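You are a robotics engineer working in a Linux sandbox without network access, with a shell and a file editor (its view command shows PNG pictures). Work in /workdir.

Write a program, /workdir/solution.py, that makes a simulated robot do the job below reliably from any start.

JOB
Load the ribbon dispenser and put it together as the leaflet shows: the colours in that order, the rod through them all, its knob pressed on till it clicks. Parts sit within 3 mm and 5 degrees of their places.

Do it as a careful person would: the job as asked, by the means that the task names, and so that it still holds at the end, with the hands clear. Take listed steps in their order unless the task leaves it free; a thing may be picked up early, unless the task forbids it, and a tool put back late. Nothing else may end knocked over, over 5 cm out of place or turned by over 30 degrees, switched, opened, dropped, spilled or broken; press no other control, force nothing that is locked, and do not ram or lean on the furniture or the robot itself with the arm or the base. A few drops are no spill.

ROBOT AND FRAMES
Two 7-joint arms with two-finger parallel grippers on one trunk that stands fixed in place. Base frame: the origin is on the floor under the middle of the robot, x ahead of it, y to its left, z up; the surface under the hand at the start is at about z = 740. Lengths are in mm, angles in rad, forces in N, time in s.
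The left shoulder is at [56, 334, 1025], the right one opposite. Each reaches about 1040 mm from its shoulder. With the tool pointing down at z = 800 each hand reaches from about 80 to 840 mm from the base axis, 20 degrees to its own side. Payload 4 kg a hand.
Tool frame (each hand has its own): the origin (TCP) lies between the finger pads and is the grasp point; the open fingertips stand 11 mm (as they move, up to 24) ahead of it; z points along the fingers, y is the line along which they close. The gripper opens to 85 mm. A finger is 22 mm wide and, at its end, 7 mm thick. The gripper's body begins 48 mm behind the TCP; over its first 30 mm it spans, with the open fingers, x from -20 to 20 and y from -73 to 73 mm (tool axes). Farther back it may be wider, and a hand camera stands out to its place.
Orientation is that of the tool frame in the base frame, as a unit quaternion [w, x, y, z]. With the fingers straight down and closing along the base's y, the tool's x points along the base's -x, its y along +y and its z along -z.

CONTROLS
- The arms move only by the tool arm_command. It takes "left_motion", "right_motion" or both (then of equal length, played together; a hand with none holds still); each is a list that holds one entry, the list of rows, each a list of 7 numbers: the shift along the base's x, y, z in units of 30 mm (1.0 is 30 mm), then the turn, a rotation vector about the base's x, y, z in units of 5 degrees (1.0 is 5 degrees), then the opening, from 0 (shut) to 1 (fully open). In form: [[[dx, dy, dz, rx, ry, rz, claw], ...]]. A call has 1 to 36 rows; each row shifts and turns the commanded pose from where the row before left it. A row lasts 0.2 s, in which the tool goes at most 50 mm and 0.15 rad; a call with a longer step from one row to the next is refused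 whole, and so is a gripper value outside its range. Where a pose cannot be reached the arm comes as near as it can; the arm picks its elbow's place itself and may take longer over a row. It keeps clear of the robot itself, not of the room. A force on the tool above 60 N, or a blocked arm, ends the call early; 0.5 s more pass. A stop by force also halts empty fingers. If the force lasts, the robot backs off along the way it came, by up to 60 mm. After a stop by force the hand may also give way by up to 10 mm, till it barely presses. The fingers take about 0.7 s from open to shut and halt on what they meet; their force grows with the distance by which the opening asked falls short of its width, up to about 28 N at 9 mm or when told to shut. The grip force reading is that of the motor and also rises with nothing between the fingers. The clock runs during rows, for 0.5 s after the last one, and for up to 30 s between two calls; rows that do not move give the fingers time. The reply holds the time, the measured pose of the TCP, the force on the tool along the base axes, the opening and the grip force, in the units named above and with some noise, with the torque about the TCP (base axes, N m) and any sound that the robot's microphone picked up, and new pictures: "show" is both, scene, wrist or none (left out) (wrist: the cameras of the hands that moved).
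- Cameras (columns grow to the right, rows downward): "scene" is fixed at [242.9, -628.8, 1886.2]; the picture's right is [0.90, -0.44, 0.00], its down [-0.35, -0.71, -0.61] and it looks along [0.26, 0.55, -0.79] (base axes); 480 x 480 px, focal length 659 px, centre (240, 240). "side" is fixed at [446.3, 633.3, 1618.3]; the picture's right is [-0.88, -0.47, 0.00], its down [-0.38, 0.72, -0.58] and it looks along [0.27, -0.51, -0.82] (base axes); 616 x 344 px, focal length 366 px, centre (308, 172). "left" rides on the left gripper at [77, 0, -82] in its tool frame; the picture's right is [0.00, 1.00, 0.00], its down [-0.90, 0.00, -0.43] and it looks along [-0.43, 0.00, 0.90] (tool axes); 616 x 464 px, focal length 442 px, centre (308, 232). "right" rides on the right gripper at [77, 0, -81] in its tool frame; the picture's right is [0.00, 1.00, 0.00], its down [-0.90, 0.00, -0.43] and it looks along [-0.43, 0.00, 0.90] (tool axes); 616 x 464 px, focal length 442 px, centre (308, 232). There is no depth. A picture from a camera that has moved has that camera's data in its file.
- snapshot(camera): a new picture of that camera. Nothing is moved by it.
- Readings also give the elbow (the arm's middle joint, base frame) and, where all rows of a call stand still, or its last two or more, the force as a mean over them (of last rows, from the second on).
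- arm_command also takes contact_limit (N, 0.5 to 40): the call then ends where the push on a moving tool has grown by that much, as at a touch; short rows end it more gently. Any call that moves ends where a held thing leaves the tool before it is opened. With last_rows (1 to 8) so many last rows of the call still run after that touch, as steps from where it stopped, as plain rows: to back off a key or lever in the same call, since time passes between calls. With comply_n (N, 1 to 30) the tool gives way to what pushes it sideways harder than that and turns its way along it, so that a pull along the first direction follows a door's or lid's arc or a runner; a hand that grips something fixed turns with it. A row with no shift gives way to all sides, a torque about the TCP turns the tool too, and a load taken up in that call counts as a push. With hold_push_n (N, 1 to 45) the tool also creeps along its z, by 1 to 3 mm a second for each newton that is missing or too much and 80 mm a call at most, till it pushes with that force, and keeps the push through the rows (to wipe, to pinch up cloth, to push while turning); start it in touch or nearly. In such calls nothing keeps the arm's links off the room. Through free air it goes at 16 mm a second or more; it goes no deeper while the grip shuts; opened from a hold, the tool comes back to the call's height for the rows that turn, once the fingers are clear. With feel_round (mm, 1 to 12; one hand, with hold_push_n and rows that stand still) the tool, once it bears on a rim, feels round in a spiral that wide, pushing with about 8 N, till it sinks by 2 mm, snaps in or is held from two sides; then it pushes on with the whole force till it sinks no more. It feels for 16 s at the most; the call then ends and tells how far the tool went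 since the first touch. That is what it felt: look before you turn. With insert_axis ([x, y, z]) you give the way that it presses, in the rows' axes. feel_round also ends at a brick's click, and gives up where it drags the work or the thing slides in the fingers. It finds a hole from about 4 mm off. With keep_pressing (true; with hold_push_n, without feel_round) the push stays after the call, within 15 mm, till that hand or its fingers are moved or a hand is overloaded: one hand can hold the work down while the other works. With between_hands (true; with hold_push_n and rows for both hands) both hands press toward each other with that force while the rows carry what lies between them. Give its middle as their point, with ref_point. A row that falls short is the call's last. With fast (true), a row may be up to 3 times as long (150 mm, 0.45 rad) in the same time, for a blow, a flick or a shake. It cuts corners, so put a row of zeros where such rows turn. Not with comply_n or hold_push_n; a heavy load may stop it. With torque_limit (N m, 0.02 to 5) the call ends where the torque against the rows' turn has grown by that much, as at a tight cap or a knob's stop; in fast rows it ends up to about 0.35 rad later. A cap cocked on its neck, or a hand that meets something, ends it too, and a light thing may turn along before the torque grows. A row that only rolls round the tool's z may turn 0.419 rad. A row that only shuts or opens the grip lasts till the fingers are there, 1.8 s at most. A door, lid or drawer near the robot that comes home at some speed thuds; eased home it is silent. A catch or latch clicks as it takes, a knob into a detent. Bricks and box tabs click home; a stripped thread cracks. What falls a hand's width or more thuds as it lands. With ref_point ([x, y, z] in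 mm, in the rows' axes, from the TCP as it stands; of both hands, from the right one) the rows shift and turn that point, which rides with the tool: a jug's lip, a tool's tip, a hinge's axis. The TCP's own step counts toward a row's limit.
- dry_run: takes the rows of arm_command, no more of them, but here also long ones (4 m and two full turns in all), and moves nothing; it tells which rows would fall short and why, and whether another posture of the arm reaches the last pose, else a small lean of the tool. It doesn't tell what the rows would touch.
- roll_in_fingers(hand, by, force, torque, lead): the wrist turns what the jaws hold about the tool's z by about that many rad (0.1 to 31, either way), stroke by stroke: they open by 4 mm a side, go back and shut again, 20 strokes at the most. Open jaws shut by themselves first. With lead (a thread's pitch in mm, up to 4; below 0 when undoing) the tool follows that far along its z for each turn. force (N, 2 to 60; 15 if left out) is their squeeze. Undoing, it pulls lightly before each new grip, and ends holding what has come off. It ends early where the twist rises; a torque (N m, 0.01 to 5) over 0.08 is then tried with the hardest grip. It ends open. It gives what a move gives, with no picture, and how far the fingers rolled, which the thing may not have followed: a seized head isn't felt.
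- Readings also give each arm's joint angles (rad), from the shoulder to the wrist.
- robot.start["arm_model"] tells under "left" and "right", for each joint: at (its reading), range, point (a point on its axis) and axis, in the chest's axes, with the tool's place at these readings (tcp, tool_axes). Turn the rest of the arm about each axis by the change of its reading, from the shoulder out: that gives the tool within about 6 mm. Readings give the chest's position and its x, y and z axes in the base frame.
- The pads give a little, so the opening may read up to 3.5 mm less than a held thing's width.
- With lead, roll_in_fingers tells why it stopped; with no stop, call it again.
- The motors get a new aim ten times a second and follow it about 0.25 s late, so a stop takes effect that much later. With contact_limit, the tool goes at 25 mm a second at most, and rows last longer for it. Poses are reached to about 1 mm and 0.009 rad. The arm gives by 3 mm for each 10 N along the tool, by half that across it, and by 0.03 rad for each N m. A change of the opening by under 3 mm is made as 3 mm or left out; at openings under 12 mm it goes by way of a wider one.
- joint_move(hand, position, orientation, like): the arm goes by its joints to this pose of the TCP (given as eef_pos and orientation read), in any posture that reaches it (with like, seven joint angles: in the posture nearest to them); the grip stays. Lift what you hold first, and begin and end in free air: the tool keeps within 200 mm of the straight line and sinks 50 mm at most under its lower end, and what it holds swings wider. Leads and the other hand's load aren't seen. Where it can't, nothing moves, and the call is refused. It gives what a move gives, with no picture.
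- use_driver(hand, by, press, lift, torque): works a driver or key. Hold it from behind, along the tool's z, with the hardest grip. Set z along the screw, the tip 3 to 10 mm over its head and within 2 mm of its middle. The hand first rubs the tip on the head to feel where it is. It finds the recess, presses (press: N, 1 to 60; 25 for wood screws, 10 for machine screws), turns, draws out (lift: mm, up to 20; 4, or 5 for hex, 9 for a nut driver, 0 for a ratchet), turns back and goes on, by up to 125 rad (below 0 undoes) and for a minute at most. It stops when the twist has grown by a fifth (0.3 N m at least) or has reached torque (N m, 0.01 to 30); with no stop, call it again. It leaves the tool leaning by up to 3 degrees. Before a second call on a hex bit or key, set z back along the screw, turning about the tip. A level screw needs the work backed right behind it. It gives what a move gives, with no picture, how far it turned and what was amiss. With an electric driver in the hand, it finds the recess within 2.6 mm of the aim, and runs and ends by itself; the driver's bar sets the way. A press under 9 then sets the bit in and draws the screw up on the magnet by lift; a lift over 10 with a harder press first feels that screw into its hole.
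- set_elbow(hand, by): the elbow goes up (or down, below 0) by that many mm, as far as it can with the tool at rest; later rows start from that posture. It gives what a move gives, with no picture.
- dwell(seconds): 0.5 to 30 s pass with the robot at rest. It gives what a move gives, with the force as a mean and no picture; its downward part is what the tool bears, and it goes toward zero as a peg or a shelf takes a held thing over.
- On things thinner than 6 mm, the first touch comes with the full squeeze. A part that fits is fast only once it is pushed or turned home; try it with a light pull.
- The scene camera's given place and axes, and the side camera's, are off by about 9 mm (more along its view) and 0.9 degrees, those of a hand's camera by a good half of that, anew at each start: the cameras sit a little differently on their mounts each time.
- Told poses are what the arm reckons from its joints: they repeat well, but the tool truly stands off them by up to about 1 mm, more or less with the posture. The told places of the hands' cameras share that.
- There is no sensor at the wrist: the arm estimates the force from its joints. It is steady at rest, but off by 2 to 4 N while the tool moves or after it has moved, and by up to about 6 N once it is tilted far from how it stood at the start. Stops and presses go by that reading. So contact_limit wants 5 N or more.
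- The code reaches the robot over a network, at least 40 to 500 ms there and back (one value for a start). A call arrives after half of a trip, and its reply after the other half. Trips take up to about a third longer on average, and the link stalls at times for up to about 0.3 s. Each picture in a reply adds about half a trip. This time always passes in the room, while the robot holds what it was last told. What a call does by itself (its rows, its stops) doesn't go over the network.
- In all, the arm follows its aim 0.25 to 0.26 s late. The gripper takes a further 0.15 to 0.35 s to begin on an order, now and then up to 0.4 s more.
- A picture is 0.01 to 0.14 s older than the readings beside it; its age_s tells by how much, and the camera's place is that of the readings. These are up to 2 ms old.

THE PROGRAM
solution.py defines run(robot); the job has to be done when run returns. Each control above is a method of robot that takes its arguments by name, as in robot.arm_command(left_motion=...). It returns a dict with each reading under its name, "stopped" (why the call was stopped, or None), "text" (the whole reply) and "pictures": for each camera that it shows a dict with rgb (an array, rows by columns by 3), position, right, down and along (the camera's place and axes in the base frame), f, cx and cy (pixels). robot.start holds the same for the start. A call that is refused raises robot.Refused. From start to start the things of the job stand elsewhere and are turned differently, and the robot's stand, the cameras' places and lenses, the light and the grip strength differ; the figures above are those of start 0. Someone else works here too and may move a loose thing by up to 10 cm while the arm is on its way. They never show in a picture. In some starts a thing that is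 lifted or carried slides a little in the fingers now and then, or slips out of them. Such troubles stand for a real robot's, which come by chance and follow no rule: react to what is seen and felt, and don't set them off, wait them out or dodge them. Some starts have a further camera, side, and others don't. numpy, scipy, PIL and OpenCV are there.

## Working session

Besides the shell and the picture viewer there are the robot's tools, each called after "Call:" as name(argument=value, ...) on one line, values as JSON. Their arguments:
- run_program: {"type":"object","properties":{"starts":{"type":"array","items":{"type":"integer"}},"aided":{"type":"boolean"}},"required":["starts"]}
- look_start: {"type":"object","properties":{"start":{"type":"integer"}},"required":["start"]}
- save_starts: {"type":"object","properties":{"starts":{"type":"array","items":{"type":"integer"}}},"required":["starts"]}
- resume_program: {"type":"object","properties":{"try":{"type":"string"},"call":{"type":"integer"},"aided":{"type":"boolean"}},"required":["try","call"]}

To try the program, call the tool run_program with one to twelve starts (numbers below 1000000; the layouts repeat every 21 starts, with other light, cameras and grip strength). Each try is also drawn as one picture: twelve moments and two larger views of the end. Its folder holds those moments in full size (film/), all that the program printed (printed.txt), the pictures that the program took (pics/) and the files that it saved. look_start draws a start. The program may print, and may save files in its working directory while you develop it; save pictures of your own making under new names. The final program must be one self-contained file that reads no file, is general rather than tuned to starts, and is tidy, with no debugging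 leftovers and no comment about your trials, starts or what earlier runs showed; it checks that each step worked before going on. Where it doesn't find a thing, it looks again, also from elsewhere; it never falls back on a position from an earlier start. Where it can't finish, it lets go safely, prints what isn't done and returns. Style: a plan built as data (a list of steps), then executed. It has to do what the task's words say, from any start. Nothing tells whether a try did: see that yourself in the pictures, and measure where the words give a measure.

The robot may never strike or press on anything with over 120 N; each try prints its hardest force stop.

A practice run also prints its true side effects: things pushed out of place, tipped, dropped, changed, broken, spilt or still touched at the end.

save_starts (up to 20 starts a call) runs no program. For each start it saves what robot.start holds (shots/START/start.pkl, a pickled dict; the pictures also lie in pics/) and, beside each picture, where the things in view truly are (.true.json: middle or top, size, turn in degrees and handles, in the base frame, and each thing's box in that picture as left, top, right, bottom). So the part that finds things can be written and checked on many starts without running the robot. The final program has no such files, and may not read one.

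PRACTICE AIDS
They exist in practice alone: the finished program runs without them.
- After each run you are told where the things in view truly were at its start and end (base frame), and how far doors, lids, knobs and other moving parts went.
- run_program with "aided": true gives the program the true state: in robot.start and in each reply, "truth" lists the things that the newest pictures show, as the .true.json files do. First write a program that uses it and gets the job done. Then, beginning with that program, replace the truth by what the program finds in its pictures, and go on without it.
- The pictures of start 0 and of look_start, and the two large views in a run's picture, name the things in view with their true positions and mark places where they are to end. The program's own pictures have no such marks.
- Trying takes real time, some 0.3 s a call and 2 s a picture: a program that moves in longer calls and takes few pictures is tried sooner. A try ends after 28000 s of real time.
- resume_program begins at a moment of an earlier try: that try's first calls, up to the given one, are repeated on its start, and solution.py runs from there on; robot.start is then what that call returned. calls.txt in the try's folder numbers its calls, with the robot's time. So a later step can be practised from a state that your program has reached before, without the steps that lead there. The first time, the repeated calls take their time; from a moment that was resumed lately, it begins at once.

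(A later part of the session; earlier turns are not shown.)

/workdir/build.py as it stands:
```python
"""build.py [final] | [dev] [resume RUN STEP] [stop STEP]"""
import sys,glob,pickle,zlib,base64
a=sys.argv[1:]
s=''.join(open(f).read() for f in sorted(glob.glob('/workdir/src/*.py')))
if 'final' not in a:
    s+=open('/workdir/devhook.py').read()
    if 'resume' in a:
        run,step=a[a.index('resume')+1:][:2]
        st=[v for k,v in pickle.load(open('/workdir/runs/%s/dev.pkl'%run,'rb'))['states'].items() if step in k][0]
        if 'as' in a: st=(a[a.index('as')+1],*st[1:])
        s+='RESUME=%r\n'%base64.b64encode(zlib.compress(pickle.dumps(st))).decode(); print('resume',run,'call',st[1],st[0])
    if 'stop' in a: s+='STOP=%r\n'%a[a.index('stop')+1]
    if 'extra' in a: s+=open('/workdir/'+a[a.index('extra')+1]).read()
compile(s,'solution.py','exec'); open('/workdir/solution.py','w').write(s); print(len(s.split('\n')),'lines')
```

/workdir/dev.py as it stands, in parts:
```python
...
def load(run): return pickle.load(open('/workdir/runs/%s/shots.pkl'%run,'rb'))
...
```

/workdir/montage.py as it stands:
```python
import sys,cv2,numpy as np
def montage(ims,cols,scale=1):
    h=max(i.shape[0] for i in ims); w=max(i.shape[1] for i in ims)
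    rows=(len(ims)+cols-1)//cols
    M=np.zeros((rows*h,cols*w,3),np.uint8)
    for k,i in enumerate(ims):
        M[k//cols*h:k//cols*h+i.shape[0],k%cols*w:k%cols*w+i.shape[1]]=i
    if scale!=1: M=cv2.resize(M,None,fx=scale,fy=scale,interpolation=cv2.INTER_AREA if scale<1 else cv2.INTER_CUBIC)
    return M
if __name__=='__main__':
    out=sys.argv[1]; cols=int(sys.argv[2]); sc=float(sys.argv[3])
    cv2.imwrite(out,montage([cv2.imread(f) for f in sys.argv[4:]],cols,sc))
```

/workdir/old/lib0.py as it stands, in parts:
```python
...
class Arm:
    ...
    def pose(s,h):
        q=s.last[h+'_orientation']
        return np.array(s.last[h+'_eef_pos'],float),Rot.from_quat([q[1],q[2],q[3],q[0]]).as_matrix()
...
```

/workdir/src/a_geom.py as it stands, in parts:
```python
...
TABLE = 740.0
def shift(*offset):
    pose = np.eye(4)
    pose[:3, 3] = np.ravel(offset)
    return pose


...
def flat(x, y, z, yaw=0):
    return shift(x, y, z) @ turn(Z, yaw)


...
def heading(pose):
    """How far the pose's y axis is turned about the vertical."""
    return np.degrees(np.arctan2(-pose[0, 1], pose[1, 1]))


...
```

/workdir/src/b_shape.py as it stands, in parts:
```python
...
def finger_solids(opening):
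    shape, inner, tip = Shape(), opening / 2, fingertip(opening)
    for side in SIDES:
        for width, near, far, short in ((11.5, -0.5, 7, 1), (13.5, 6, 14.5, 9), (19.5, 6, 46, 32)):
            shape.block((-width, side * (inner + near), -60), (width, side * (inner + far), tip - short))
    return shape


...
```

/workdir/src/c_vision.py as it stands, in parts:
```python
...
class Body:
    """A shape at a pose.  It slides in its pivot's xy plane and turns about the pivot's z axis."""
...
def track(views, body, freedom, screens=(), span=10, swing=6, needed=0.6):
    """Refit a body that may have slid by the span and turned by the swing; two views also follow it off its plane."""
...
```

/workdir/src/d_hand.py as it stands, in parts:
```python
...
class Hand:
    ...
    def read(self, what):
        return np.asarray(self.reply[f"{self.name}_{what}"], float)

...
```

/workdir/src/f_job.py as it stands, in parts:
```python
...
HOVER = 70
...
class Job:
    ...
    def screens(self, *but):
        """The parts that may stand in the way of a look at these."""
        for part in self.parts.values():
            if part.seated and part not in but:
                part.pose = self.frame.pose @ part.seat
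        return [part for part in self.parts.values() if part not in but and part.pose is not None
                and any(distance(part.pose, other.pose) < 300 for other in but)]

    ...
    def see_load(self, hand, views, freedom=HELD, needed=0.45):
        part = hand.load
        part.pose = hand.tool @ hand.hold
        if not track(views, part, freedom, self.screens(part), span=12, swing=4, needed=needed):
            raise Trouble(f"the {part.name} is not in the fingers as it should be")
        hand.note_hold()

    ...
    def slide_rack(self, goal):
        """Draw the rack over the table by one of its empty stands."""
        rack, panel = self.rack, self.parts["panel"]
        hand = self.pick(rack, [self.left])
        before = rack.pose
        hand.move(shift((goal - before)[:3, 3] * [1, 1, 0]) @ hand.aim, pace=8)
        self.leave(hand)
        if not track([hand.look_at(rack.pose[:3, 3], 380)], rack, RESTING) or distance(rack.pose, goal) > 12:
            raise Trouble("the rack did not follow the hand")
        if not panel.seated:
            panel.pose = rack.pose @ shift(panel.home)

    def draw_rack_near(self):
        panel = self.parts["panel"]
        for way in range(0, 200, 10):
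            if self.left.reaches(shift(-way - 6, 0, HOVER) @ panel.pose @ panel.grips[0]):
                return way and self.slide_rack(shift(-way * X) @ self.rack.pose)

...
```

```bash
cd /workdir; ./L 021 press 150| grep -v " r n4 d\[-\?0\. 2\. " | tail -14 | head -7; ./L 021 "the guide" 150 | tail -26;  ./L 021 "draw the" 150; python montage.py v/a.png 2 1 runs/021_start1/f00{5,6,7,8}.jpg
```

```text
 c178 t348 l n4 d[0. -2. -0.] @ [498.9, 132.6, 795.6] F [-1.2, 13.7, 1.4] o 21.6 
 c179 t349 l n4 d[0. -2. -0.] @ [499.4, 132.5, 795.6] F [-1.5, 16.6, 1.8] o 21.6 
 c180 t351 l n4 d[0. -2. -0.] @ [499.3, 132.4, 795.4] F [-1.7, 19.7, 2.3] o 21.6 
 c181 t352 l n4 d[0. -2. -0.] @ [499.5, 131.3, 796.0] F [-2.2, 22.3, 3.2] o 21.6 ['heard: snap']
 c182 t355 l n9 d[-0.1 13.1 0.] @ [497.9, 132.4, 795.7] F [-1.4, 3.6, -1.3] o 21.6 
 c182 t355 r n9 d[0.1 -12.9 -0.] @ [499.8, -157.1, 792.4] F [0.0, -3.0, -0.3] o 0.0 
 c183 t356 l n1 d[0. 0. 0.] @ [497.3, 131.4, 794.7] F [-1.2, 0.3, -0.8] o 36.3 
== slot in the guide (call 189, t365)
 c190 t368 l n9 d[-17.1 242.8 107.1] r[-0. 25. 0.] @ [429.2, 349.8, 1021.1] F [-0.4, 0.2, -0.1] o 85.1 
 c191 t370 r n9 d[205.6 -153.4 1.3] r[-12. -0. -0.3] @ [706.0, -324.3, 863.8] F [0.1, -1.0, -0.3] o 20.0 
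 fit p4 guide OK m0.99 n269 [705.42 -325.61 747.35 0.01 0.03 0.08] moved [-0.96 -0.84 0.11 -0. 0.03 0.1]
 c193 t372 r n1 d[-1. -1.1 -34.9] r[-0. 0. 0.1] @ [704.3, -325.8, 828.4] F [0.1, -0.1, 0.2] o 20.0 
 c194 t374 r n5 d[0.2 -0. -35.] @ [704.6, -325.2, 793.3] F [-0.3, 0.0, 0.5] o 20.0 {'cl': 8} 
 c195 t375 r n1 d[0. 0. 0.] @ [704.6, -325.2, 793.6] F [-0.1, 0.0, 0.7] o 3.9 
 c196 t377 r n6 d[-0.7 0.8 88.2] r[-0.2 -0. -0.] @ [704.2, -324.7, 881.9] F [1.1, 0.3, -0.9] o 3.9 
 c197 t381 r n15 d[-241.2 319.8 -3.9] r[-0. -0. 0.4] @ [463.3, -5.2, 878.0] F [-1.1, 0.7, -0.5] o 3.9 
 c198 t383 l n9 d[-76. -205.8 -56.5] r[0. -44. -0.] @ [353.4, 144.1, 964.0] F [-1.1, 0.9, 0.9] o 85.1 
 c200 t386 l n9 d[145.3 0.1 32.3] r[-0. 48. -0.] @ [498.9, 143.5, 997.1] F [1.5, -0.4, -1.7] o 85.1 
 fit p6 frame OK m0.81 n450 [501.52 -6.05 740.15 0.01 -0. 0.44] moved [0.21 -0.58 0.15 0.01 -0. -0.05]
 fit p6 guide OK m0.82 n446 [465.33 -5.21 832.38 -0.02 0. 0.63] moved [1.21 0.39 0.63 -0.03 -0.03 -0.03]
 c202 t388 r n1 d[-1.4 -0.5 0.] @ [462.5, -5.9, 878.3] F [-0.5, -0.2, -0.8] o 3.9 
 c203 t390 r n6 d[0. 0. -22.] @ [462.0, -6.0, 855.7] F [-0.8, 0.6, 1.0] o 3.9 {'cl': 7} 
 fit p7 frame OK m0.75 n491 [500.86 -5.44 739.88 0.02 -0.02 0.53] moved [-0.23 0.15 -0.12 0.02 -0.02 0.08]
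 fit p7 guide OK m0.76 n238 [464.02 -4.93 810.48 0.01 0. 0.46] moved [-0.01 1.08 0.41 0.02 -0. -0.]
 c205 t393 r n9 d[-0.2 -1. -33.5] r[-0. -0. 0.1] @ [462.1, -6.7, 822.3] F [-0.6, 0.7, 0.7] o 3.9 {'cl': 7} 
 c206 t395 r n5 d[0. 0. 0.] @ [462.1, -6.5, 822.3] F [-0.5, 0.7, 1.0] o 12.0 
 c207 t397 r n5 d[0. 0. 70.] @ [461.6, -6.4, 892.8] F [-1.8, 1.4, -0.2] o 12.0 
 fit p8 frame OK m0.73 n429 [500.62 -5.42 740.01 0.02 -0.01 0.54] moved [-0.25 0.02 0.01 0.02 -0.01 0.02]
 fit p8 guide OK m0.93 n185 [463.71 -6.21 750.89 0.15 0.04 0.56] moved [0.09 -0.43 -0.12 0.13 0.05 0.01]
== draw the rack within reach (call 208, t397)
 c209 t401 r n15 d[-32. -343.5 127.1] r[0.1 0.1 89.4] @ [429.4, -350.6, 1020.4] F [0.2, 1.0, 1.7] o 12.0 
 c210 t404 l n8 d[130.1 172.6 -152.9] r[-0.4 -4. -10.1] @ [628.7, 316.5, 842.7] F [2.2, 0.0, 0.3] o 42.1 
 fit p9 rack OK m0.87 n104 [702.37 304.04 738.55 -0.01 -0.08 -9.93] moved [-0.47 -0.26 -0.85 -0.01 -0.02 0.16]
 c212 t406 l n1 d[-1.1 0.2 -36.8] r[-0. -0. 0.2] @ [627.6, 317.4, 805.1] F [-0.3, 0.2, -0.1] o 42.1 
 c213 t408 l n5 d[-0. -0. -34.2] @ [627.4, 316.3, 771.9] F [-0.4, 0.0, -1.0] o 42.1 {'cl': 8} 
 c214 t410 l n1 d[0. 0. 0.] @ [627.5, 316.3, 772.3] F [0.4, 0.6, -0.4] o 27.1 
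 c215 t412 l n7 d[-49.5 0.2 0.] @ [578.5, 316.5, 772.1] F [1.1, 0.6, 2.2] o 27.1 
 c216 t413 l n1 d[0. 0. 0.] @ [578.2, 316.8, 772.1] F [0.7, 0.8, 0.0] o 42.1 
 c217 t414 l n2 d[0. 0. 70.] @ [578.2, 316.6, 843.0] F [1.1, -0.3, -0.1] o 42.1 
 c218 t416 l n7 d[12.3 -13. 170.1] r[-2.2 -24.6 9.9] @ [590.7, 303.5, 1012.5] F [-0.7, 0.5, 1.1] o 85.1 
 fit p10 rack OK m0.82 n234 [653.48 303.51 737.96 -0.12 -0.18 -10.06] moved [0.16 -0.64 -0.56 0. 0.01 -0.13]
```

View /workdir/v/a.png

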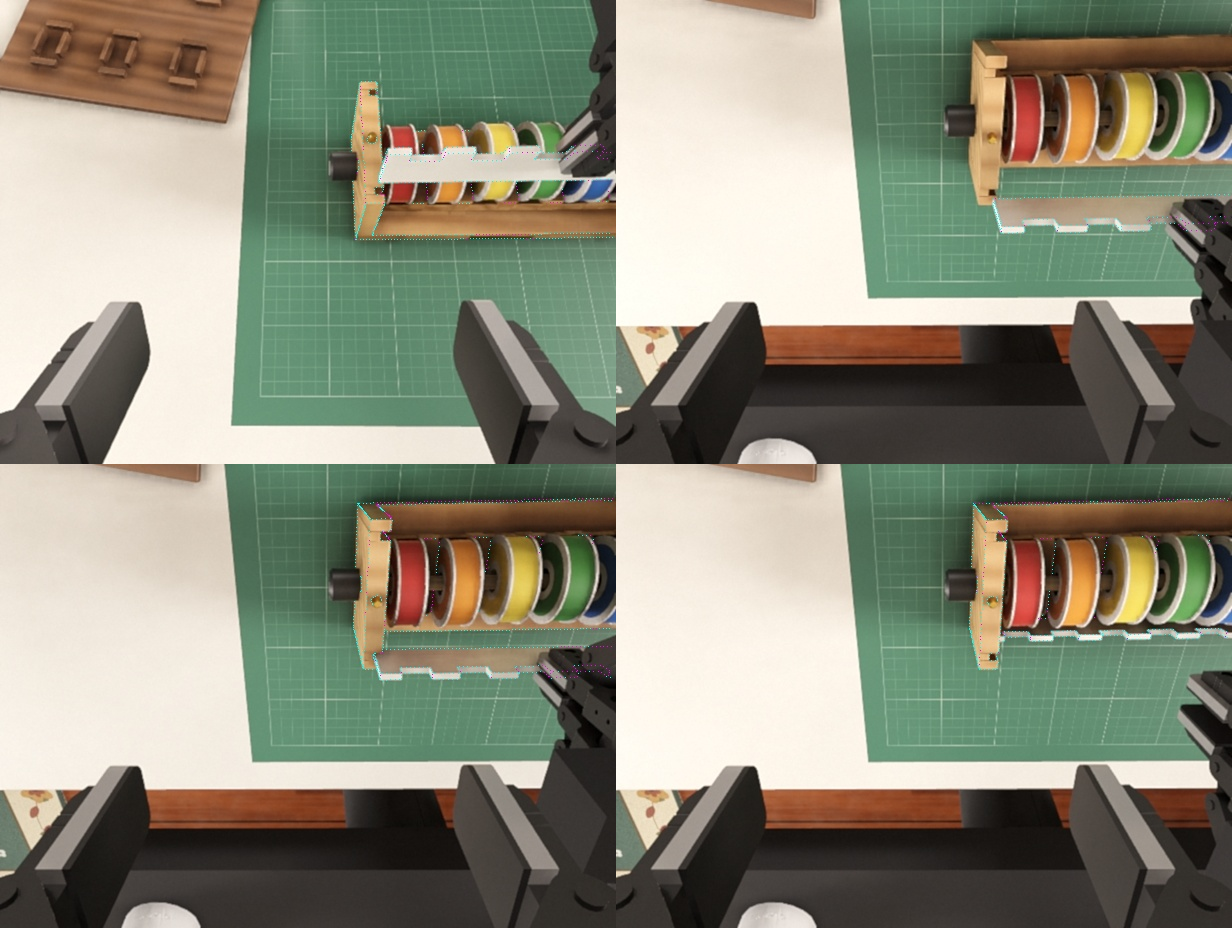

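```bash
cd /workdir; python - <<'E'
s=open('src/f_job.py').read()
s=s.replace("shift(-way - 6, 0, HOVER)","shift(-way - 12 * bool(way), 0, HOVER)")
s=s.replace('''        if not panel.seated:
            panel.pose''','''        rack.pose = flat(*rack.pose[:2, 3], TABLE, heading(rack.pose))
        if not panel.seated:
            panel.pose''')
s=s.replace('''        if not track(views, part, freedom, self.screens(part), span=12''','''        fingers = Body(finger_solids(round(part.width)), hand.tool)
        if not track(views, part, freedom, [fingers, *self.screens(part)], span=12''')
open('src/f_job.py','w').write(s)
E
python build.py resume 021_start1 draw
```

```text
resume 021_start1 call 208 draw the rack within reach
1241 lines
```

Call:
resume_program(try="021_start1", call=208)

```text
start 1: the program ran to its end; ended at 416 s after 11 calls; force stops 0; side effects: none; picture: runs/022_start1/film.png
truly, at the start (base frame, mm): dispenser frame middle [695.0, -12.0, 782.0], turned -124.0 degrees; ribbon reel middle [717.0, 301.0, 777.0], turned 170.0 degrees; ribbon reel middle [615.0, 253.0, 777.0], turned 170.0 degrees; ribbon reel middle [706.0, 237.0, 777.0], turned 170.0 degrees; ribbon reel middle [638.0, 381.0, 777.0], turned 170.0 degrees; ribbon reel middle [729.0, 365.0, 777.0], turned 170.0 degrees; ribbon reel middle [627.0, 317.0, 777.0], turned 170.0 degrees; back panel middle [799.0, 286.0, 781.0], turned -100.0 degrees; notched guide middle [705.0, -325.0, 766.0], turned -90.0 degrees; reel rod middle [656.0, -325.0, 764.0], turned 0.0 degrees; dispenser lid middle [788.0, -325.0, 773.0], turned -90.0 degrees; end knob middle [605.0, -325.0, 759.0], turned 180.0 degrees; rod board middle [710.0, -325.0, 752.0], turned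 -90.0 degrees; reel rack middle [700.0, 304.0, 752.0], turned -100.0 degrees
truly, at the end (base frame, mm): dispenser frame middle [499.0, -6.0, 782.0], turned -90.0 degrees; ribbon reel middle [498.0, 79.0, 781.0], turned -179.0 degrees; ribbon reel middle [498.0, 45.0, 781.0], turned 1.0 degrees; ribbon reel middle [500.0, 11.0, 781.0], turned -180.0 degrees; ribbon reel middle [500.0, -23.0, 781.0], turned -180.0 degrees; ribbon reel middle [499.0, -57.0, 781.0], turned 0.0 degrees; ribbon reel middle [500.0, -90.0, 781.0], turned -180.0 degrees; back panel middle [750.0, 287.0, 781.0], turned -100.0 degrees; notched guide middle [462.0, -7.0, 770.0], turned -89.0 degrees; reel rod middle [499.0, -9.0, 780.0], turned 0.0 degrees; dispenser lid middle [788.0, -325.0, 773.0], turned -90.0 degrees; end knob middle [498.0, 119.0, 780.0], turned 1.0 degrees; reel rack middle [652.0, 304.0, 752.0], turned -100.0 degrees; rod board middle [710.0, -325.0, 752.0], turned -90.0 degrees
[p2 c219] slot in the back panel: the panel is out of reach
EXC Trouble('the panel is out of reach')
calls 219 pics 2 clock 416 real 15
```

```bash
cd /workdir; python - <<'E'
s=open('src/f_job.py').read()
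s=s.replace("shift(-way - 12 * bool(way), 0, HOVER)","shift(-way, 0, HOVER)").replace("self.slide_rack(shift(-way * X)","self.slide_rack(shift(-(way + 8) * X)")
open('src/f_job.py','w').write(s)
E
python build.py resume 021_start1 draw
```

```text
resume 021_start1 call 208 draw the rack within reach
1241 lines
```

Call:
resume_program(try="021_start1", call=208)

```text
start 1: the program ran to its end; ended at 519 s after 66 calls; force stops 0; side effects: none; picture: runs/023_start1/film.png
truly, at the start (base frame, mm): dispenser frame middle [695.0, -12.0, 782.0], turned -124.0 degrees; ribbon reel middle [717.0, 301.0, 777.0], turned 170.0 degrees; ribbon reel middle [615.0, 253.0, 777.0], turned 170.0 degrees; ribbon reel middle [706.0, 237.0, 777.0], turned 170.0 degrees; ribbon reel middle [638.0, 381.0, 777.0], turned 170.0 degrees; ribbon reel middle [729.0, 365.0, 777.0], turned 170.0 degrees; ribbon reel middle [627.0, 317.0, 777.0], turned 170.0 degrees; back panel middle [799.0, 286.0, 781.0], turned -100.0 degrees; notched guide middle [705.0, -325.0, 766.0], turned -90.0 degrees; reel rod middle [656.0, -325.0, 764.0], turned 0.0 degrees; dispenser lid middle [788.0, -325.0, 773.0], turned -90.0 degrees; end knob middle [605.0, -325.0, 759.0], turned 180.0 degrees; rod board middle [710.0, -325.0, 752.0], turned -90.0 degrees; reel rack middle [700.0, 304.0, 752.0], turned -100.0 degrees
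truly, at the end (base frame, mm): dispenser frame middle [499.0, -6.0, 782.0], turned -89.0 degrees; ribbon reel middle [498.0, 79.0, 781.0], turned -179.0 degrees; ribbon reel middle [498.0, 46.0, 781.0], turned -179.0 degrees; ribbon reel middle [500.0, 11.0, 781.0], turned 0.0 degrees; ribbon reel middle [500.0, -23.0, 781.0], turned -179.0 degrees; ribbon reel middle [499.0, -57.0, 781.0], turned 1.0 degrees; ribbon reel middle [500.0, -90.0, 781.0], turned -180.0 degrees; back panel middle [536.0, -4.0, 785.0], turned -89.0 degrees; notched guide middle [462.0, -6.0, 770.0], turned -89.0 degrees; reel rod middle [499.0, -9.0, 780.0], turned 1.0 degrees; dispenser lid middle [499.0, -5.0, 831.0], turned -90.0 degrees; end knob middle [497.0, 119.0, 780.0], turned 1.0 degrees; reel rack middle [700.0, 304.0, 752.0], turned -100.0 degrees; rod board middle [710.0, -325.0, 752.0], turned -90.0 degrees
calls 274 pics 17 clock 519 real 129
```

```bash
cd /workdir; ./L 023 "back panel" 150 | grep -v " n[0-9]* d.*o \(85\|20\|12\)" ; ./L 023 "lid" 150 | grep -v " n[0-9]* d.*o \(85\|20\|12\)"; python montage.py v/a.png 3 0.8 runs/023_start1/f0{05,11,12,13,14,17}.jpg
```

```text
== slot in the back panel (call 219, t416)
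 fit p3 panel OK m0.81 n253 [732.88 290.02 748.1 -0.01 -0.08 -9.75] moved [-0.46 2.77 0.1 0. -0.08 0.09]
 c224 t427 l n1 d[0. 0. 0.] @ [733.2, 289.7, 822.0] F [-2.2, 0.2, -2.2] o 3.9 
 c225 t428 l n6 d[0.4 -0.3 87.6] r[-0.2 0. -0.2] @ [733.4, 289.5, 909.8] F [-0.8, 1.4, -1.2] o 3.9 
 c226 t432 l n13 d[-195.2 -295. -4.] r[0. 0.1 10.3] @ [537.9, -5.5, 905.9] F [0.0, -0.6, 0.3] o 3.9 
 c227 t436 r n9 d[0. 194.9 -56.6] r[0. -44. 0.] @ [429.4, -154.8, 962.7] F [1.5, -1.5, 0.1] o 84.9 
 c229 t440 r n9 d[144.9 0.5 32.4] r[0. 48. -0.] @ [574.6, -154.4, 995.0] F [-0.8, 0.3, 0.6] o 84.9 
 fit p5 frame OK m0.88 n420 [500.6 -5.73 740.15 -0.03 0.01 0.47] moved [-0.02 -0.31 0.15 -0.03 0.01 -0.07]
 fit p5 panel OK m0.88 n364 [539.63 -8.37 831.33 -0.06 -0.13 0.14] moved [2.3 -3.08 -0.67 -0.06 -0.24 -0.41]
 c231 t442 l n1 d[-2.3 2.4 1.6] r[0. 0.3 0.3] @ [536.3, -3.2, 908.0] F [0.3, -1.0, -0.8] o 3.9 
 c232 t444 l n6 d[-0. -0. -22.] @ [535.9, -3.1, 884.7] F [0.6, 0.3, -1.2] o 3.9 {'cl': 7} 
 fit p6 frame OK m0.89 n384 [499.85 -6.21 740.05 -0.03 -0.01 0.57] moved [-0.46 -0.12 0.05 -0.03 -0.01 0.1]
 fit p6 panel OK m0.85 n188 [537.58 -6.57 811.69 0.17 -0.12 0.14] moved [-0.06 -0.61 1.56 0.24 0.02 0.]
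 c234 t448 l n16 d[-0.5 0.8 -60.4] r[-0.2 -0. 0.1] @ [536.2, -1.4, 826.2] F [-2.8, 0.6, 1.3] o 3.9 {'cl': 7} 
 fit p7 frame OK m0.89 n387 [499.9 -6.12 740.03 -0.03 -0.01 0.61] moved [0.05 0.08 0.03 -0.03 -0.01 0.04]
 fit p7 panel OK m0.98 n187 [536.78 -5.91 751.99 -0.05 0.28 0.61] moved [-0.12 -0.18 0.96 -0.02 0.29 -0.]
== put the lid on (call 248, t473)
 c250 t480 r n12 d[357.4 25.2 -156.7] r[0. -8. -0.] @ [786.6, -325.0, 862.5] F [-0.8, -1.0, -1.2] o 40.5 
 fit p10 lid OK m0.96 n361 [788.88 -325.01 759.64 -0. 0.03 0.07] moved [-0.19 -0.2 0.7 -0.01 0.03 0.09]
 c252 t481 r n1 d[-0. -0.7 -34.3] r[-0. 0. 0.1] @ [787.2, -326.0, 831.2] F [-1.4, -0.7, 1.0] o 40.5 
 c253 t483 r n5 d[0. -0. -36.7] r[-0. 0.2 -0.] @ [786.1, -325.2, 791.5] F [-0.8, -1.2, 1.5] o 40.5 {'cl': 8} 
 c254 t484 r n1 d[0. 0. 0.] @ [785.9, -325.2, 792.5] F [-0.5, -1.6, 0.8] o 21.6 
 c255 t486 r n6 d[-1. 0. 84.6] r[-0.2 0.3 -0.2] @ [785.0, -325.2, 876.6] F [0.7, -1.2, -1.0] o 21.6 
 c256 t490 r n16 d[-288.9 318.9 -7.] r[-0. -0.1 0.5] @ [494.9, -6.3, 869.0] F [0.7, 0.6, 0.6] o 21.6 
 fit p13 frame OK m0.72 n400 [501.02 -5.49 740.05 0.02 0. 0.5] moved [1.12 0.62 0.05 0.02 0. -0.12]
 fit p13 lid OK m0.86 n313 [498.29 -6.26 838.08 -0.43 -2.22 0.87] moved [0.21 -0.06 1.7 -0.29 -2.48 0.23]
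 c262 t500 r n2 d[2.9 0.5 -1.1] r[0.3 2.5 -0.3] @ [498.4, -5.8, 868.3] F [-0.7, 0.6, 0.2] o 21.6 
 fit p15 frame OK m0.72 n412 [500.98 -5.78 740.01 0.01 -0. 0.53] moved [0.18 -0.33 0.01 0.01 -0. 0.03]
 fit p15 lid OK m0.94 n319 [500.07 -4.95 836.28 0.22 1.26 0.56] moved [-0.45 0.51 -1.01 0.08 1.19 -0.33]
 c267 t508 r n1 d[-0.4 -0.4 1.1] r[-0.1 -1.2 0.3] @ [497.9, -5.9, 869.1] F [0.3, 0.8, -0.3] o 21.6 
 c268 t510 r n6 d[0. 0. -20.] @ [497.4, -5.3, 850.6] F [-0.2, -0.5, 4.0] o 21.6 {'cl': 7} 
 fit p16 frame OK m0.78 n379 [500.39 -5.21 739.91 -0. -0. 0.55] moved [-0.2 0.21 -0.09 -0. -0. 0.02]
 fit p16 lid OK m0.94 n176 [500.52 -4.64 818.25 -0.11 -0.13 0.44] moved [0.8 -0.01 -0.36 0. -0.24 0.01]
 c270 t512 r n1 d[0. 0. 0.] @ [498.2, -5.5, 849.8] F [-1.3, -0.1, 2.3] o 40.5 
 c271 t513 r n2 d[0. 0. 70.] @ [497.8, -5.8, 920.5] F [-0.4, -0.7, -0.1] o 40.5 
 fit p17 frame OK m0.79 n380 [500.48 -5.28 739.95 0.01 -0. 0.56] moved [0.08 -0.07 -0.05 0.01 -0. 0.01]
 fit p17 lid OK m0.90 n254 [499.45 -5.38 815.23 0.28 0.88 0.47] moved [-1.02 -0.08 -1.72 0.28 0.88 -0.09]
```

View /workdir/v/a.png

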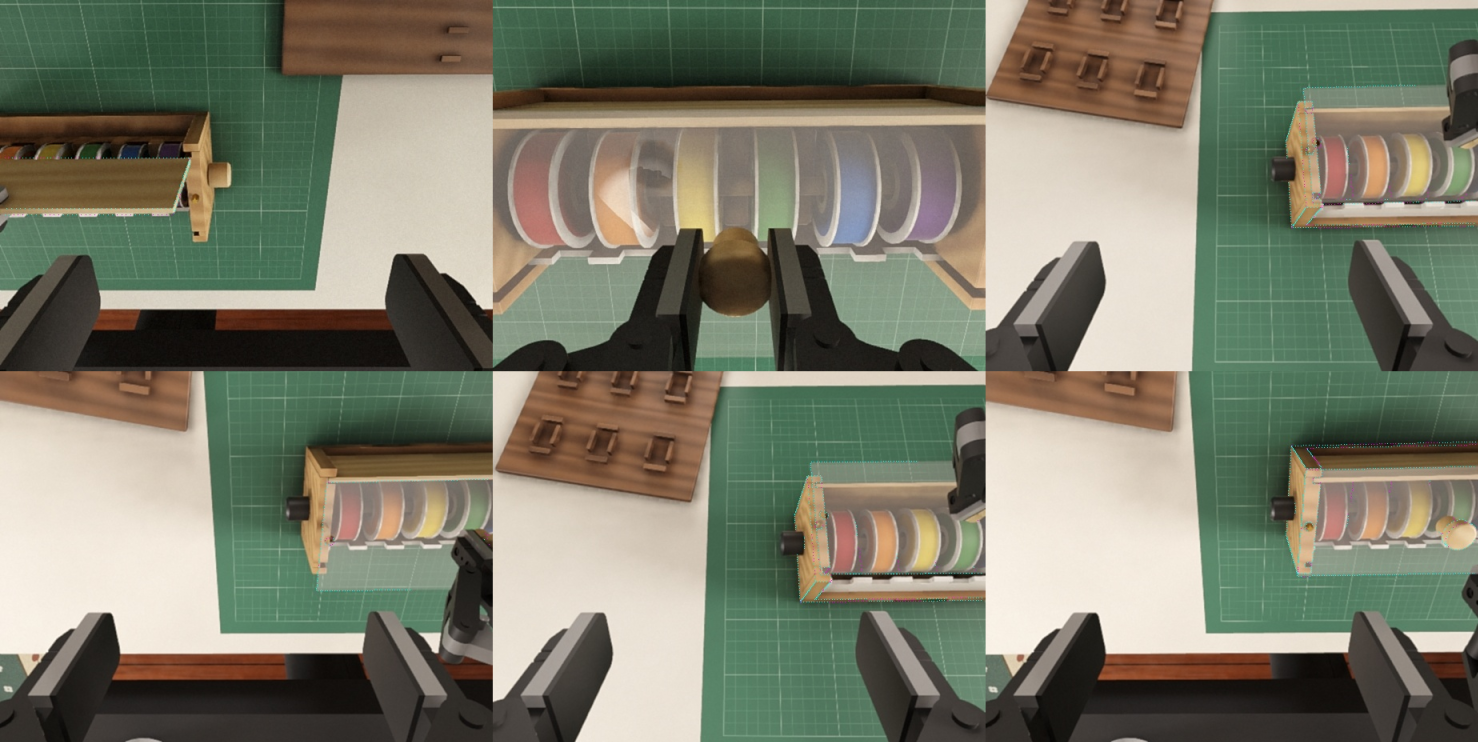

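```bash
cd /workdir; cp -r src src_023; python - <<'E'
import json,glob,cv2,numpy as np
t=json.load(open('shots/1/pics/000_scene.true.json')); print([x['name'] for x in (t if isinstance(t,list) else t['things'])])
ims=[]
for s in range(20):
    d='shots/%d/pics/000_'%s; cam='side' if glob.glob(d+'side.png') else 'scene'
    j=json.load(open(d+cam+'.json')); im=cv2.imread(d+cam+'.png')
    T=json.load(open(d+'scene.true.json')); T=T if isinstance(T,list) else T['things']
    bx=[x for x in T if 'board' in x['name']][0]['centre'][0]
    gx,gy=np.meshgrid(np.linspace(bx+380,bx+130,170),np.linspace(260,-260,350),indexing='ij')
    P=np.stack([gx,gy,0*gx+741],-1)-j['position']; z=P@j['along']
    u=(P@j['right'])/z*j['f']+j['cx']; v=(P@j['down'])/z*j['f']+j['cy']
    o=cv2.remap(im,u.astype('f4'),v.astype('f4'),cv2.INTER_CUBIC); cv2.putText(o,str(s),(2,14),0,.5,(0,0,255),1); ims.append(o)
cv2.imwrite('v/a.png',np.vstack([np.hstack(ims[i:i+4]) for i in range(0,20,4)]))
E
```

```text
['dispenser frame', 'ribbon reel', 'ribbon reel', 'ribbon reel', 'ribbon reel', 'ribbon reel', 'ribbon reel', 'back panel', 'notched guide', 'reel rod', 'dispenser lid', 'end knob', 'rod board', 'reel rack']Traceback (most recent call last):
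  File "<stdin>", line 8, in <module>
IndexError: list index out of range
```

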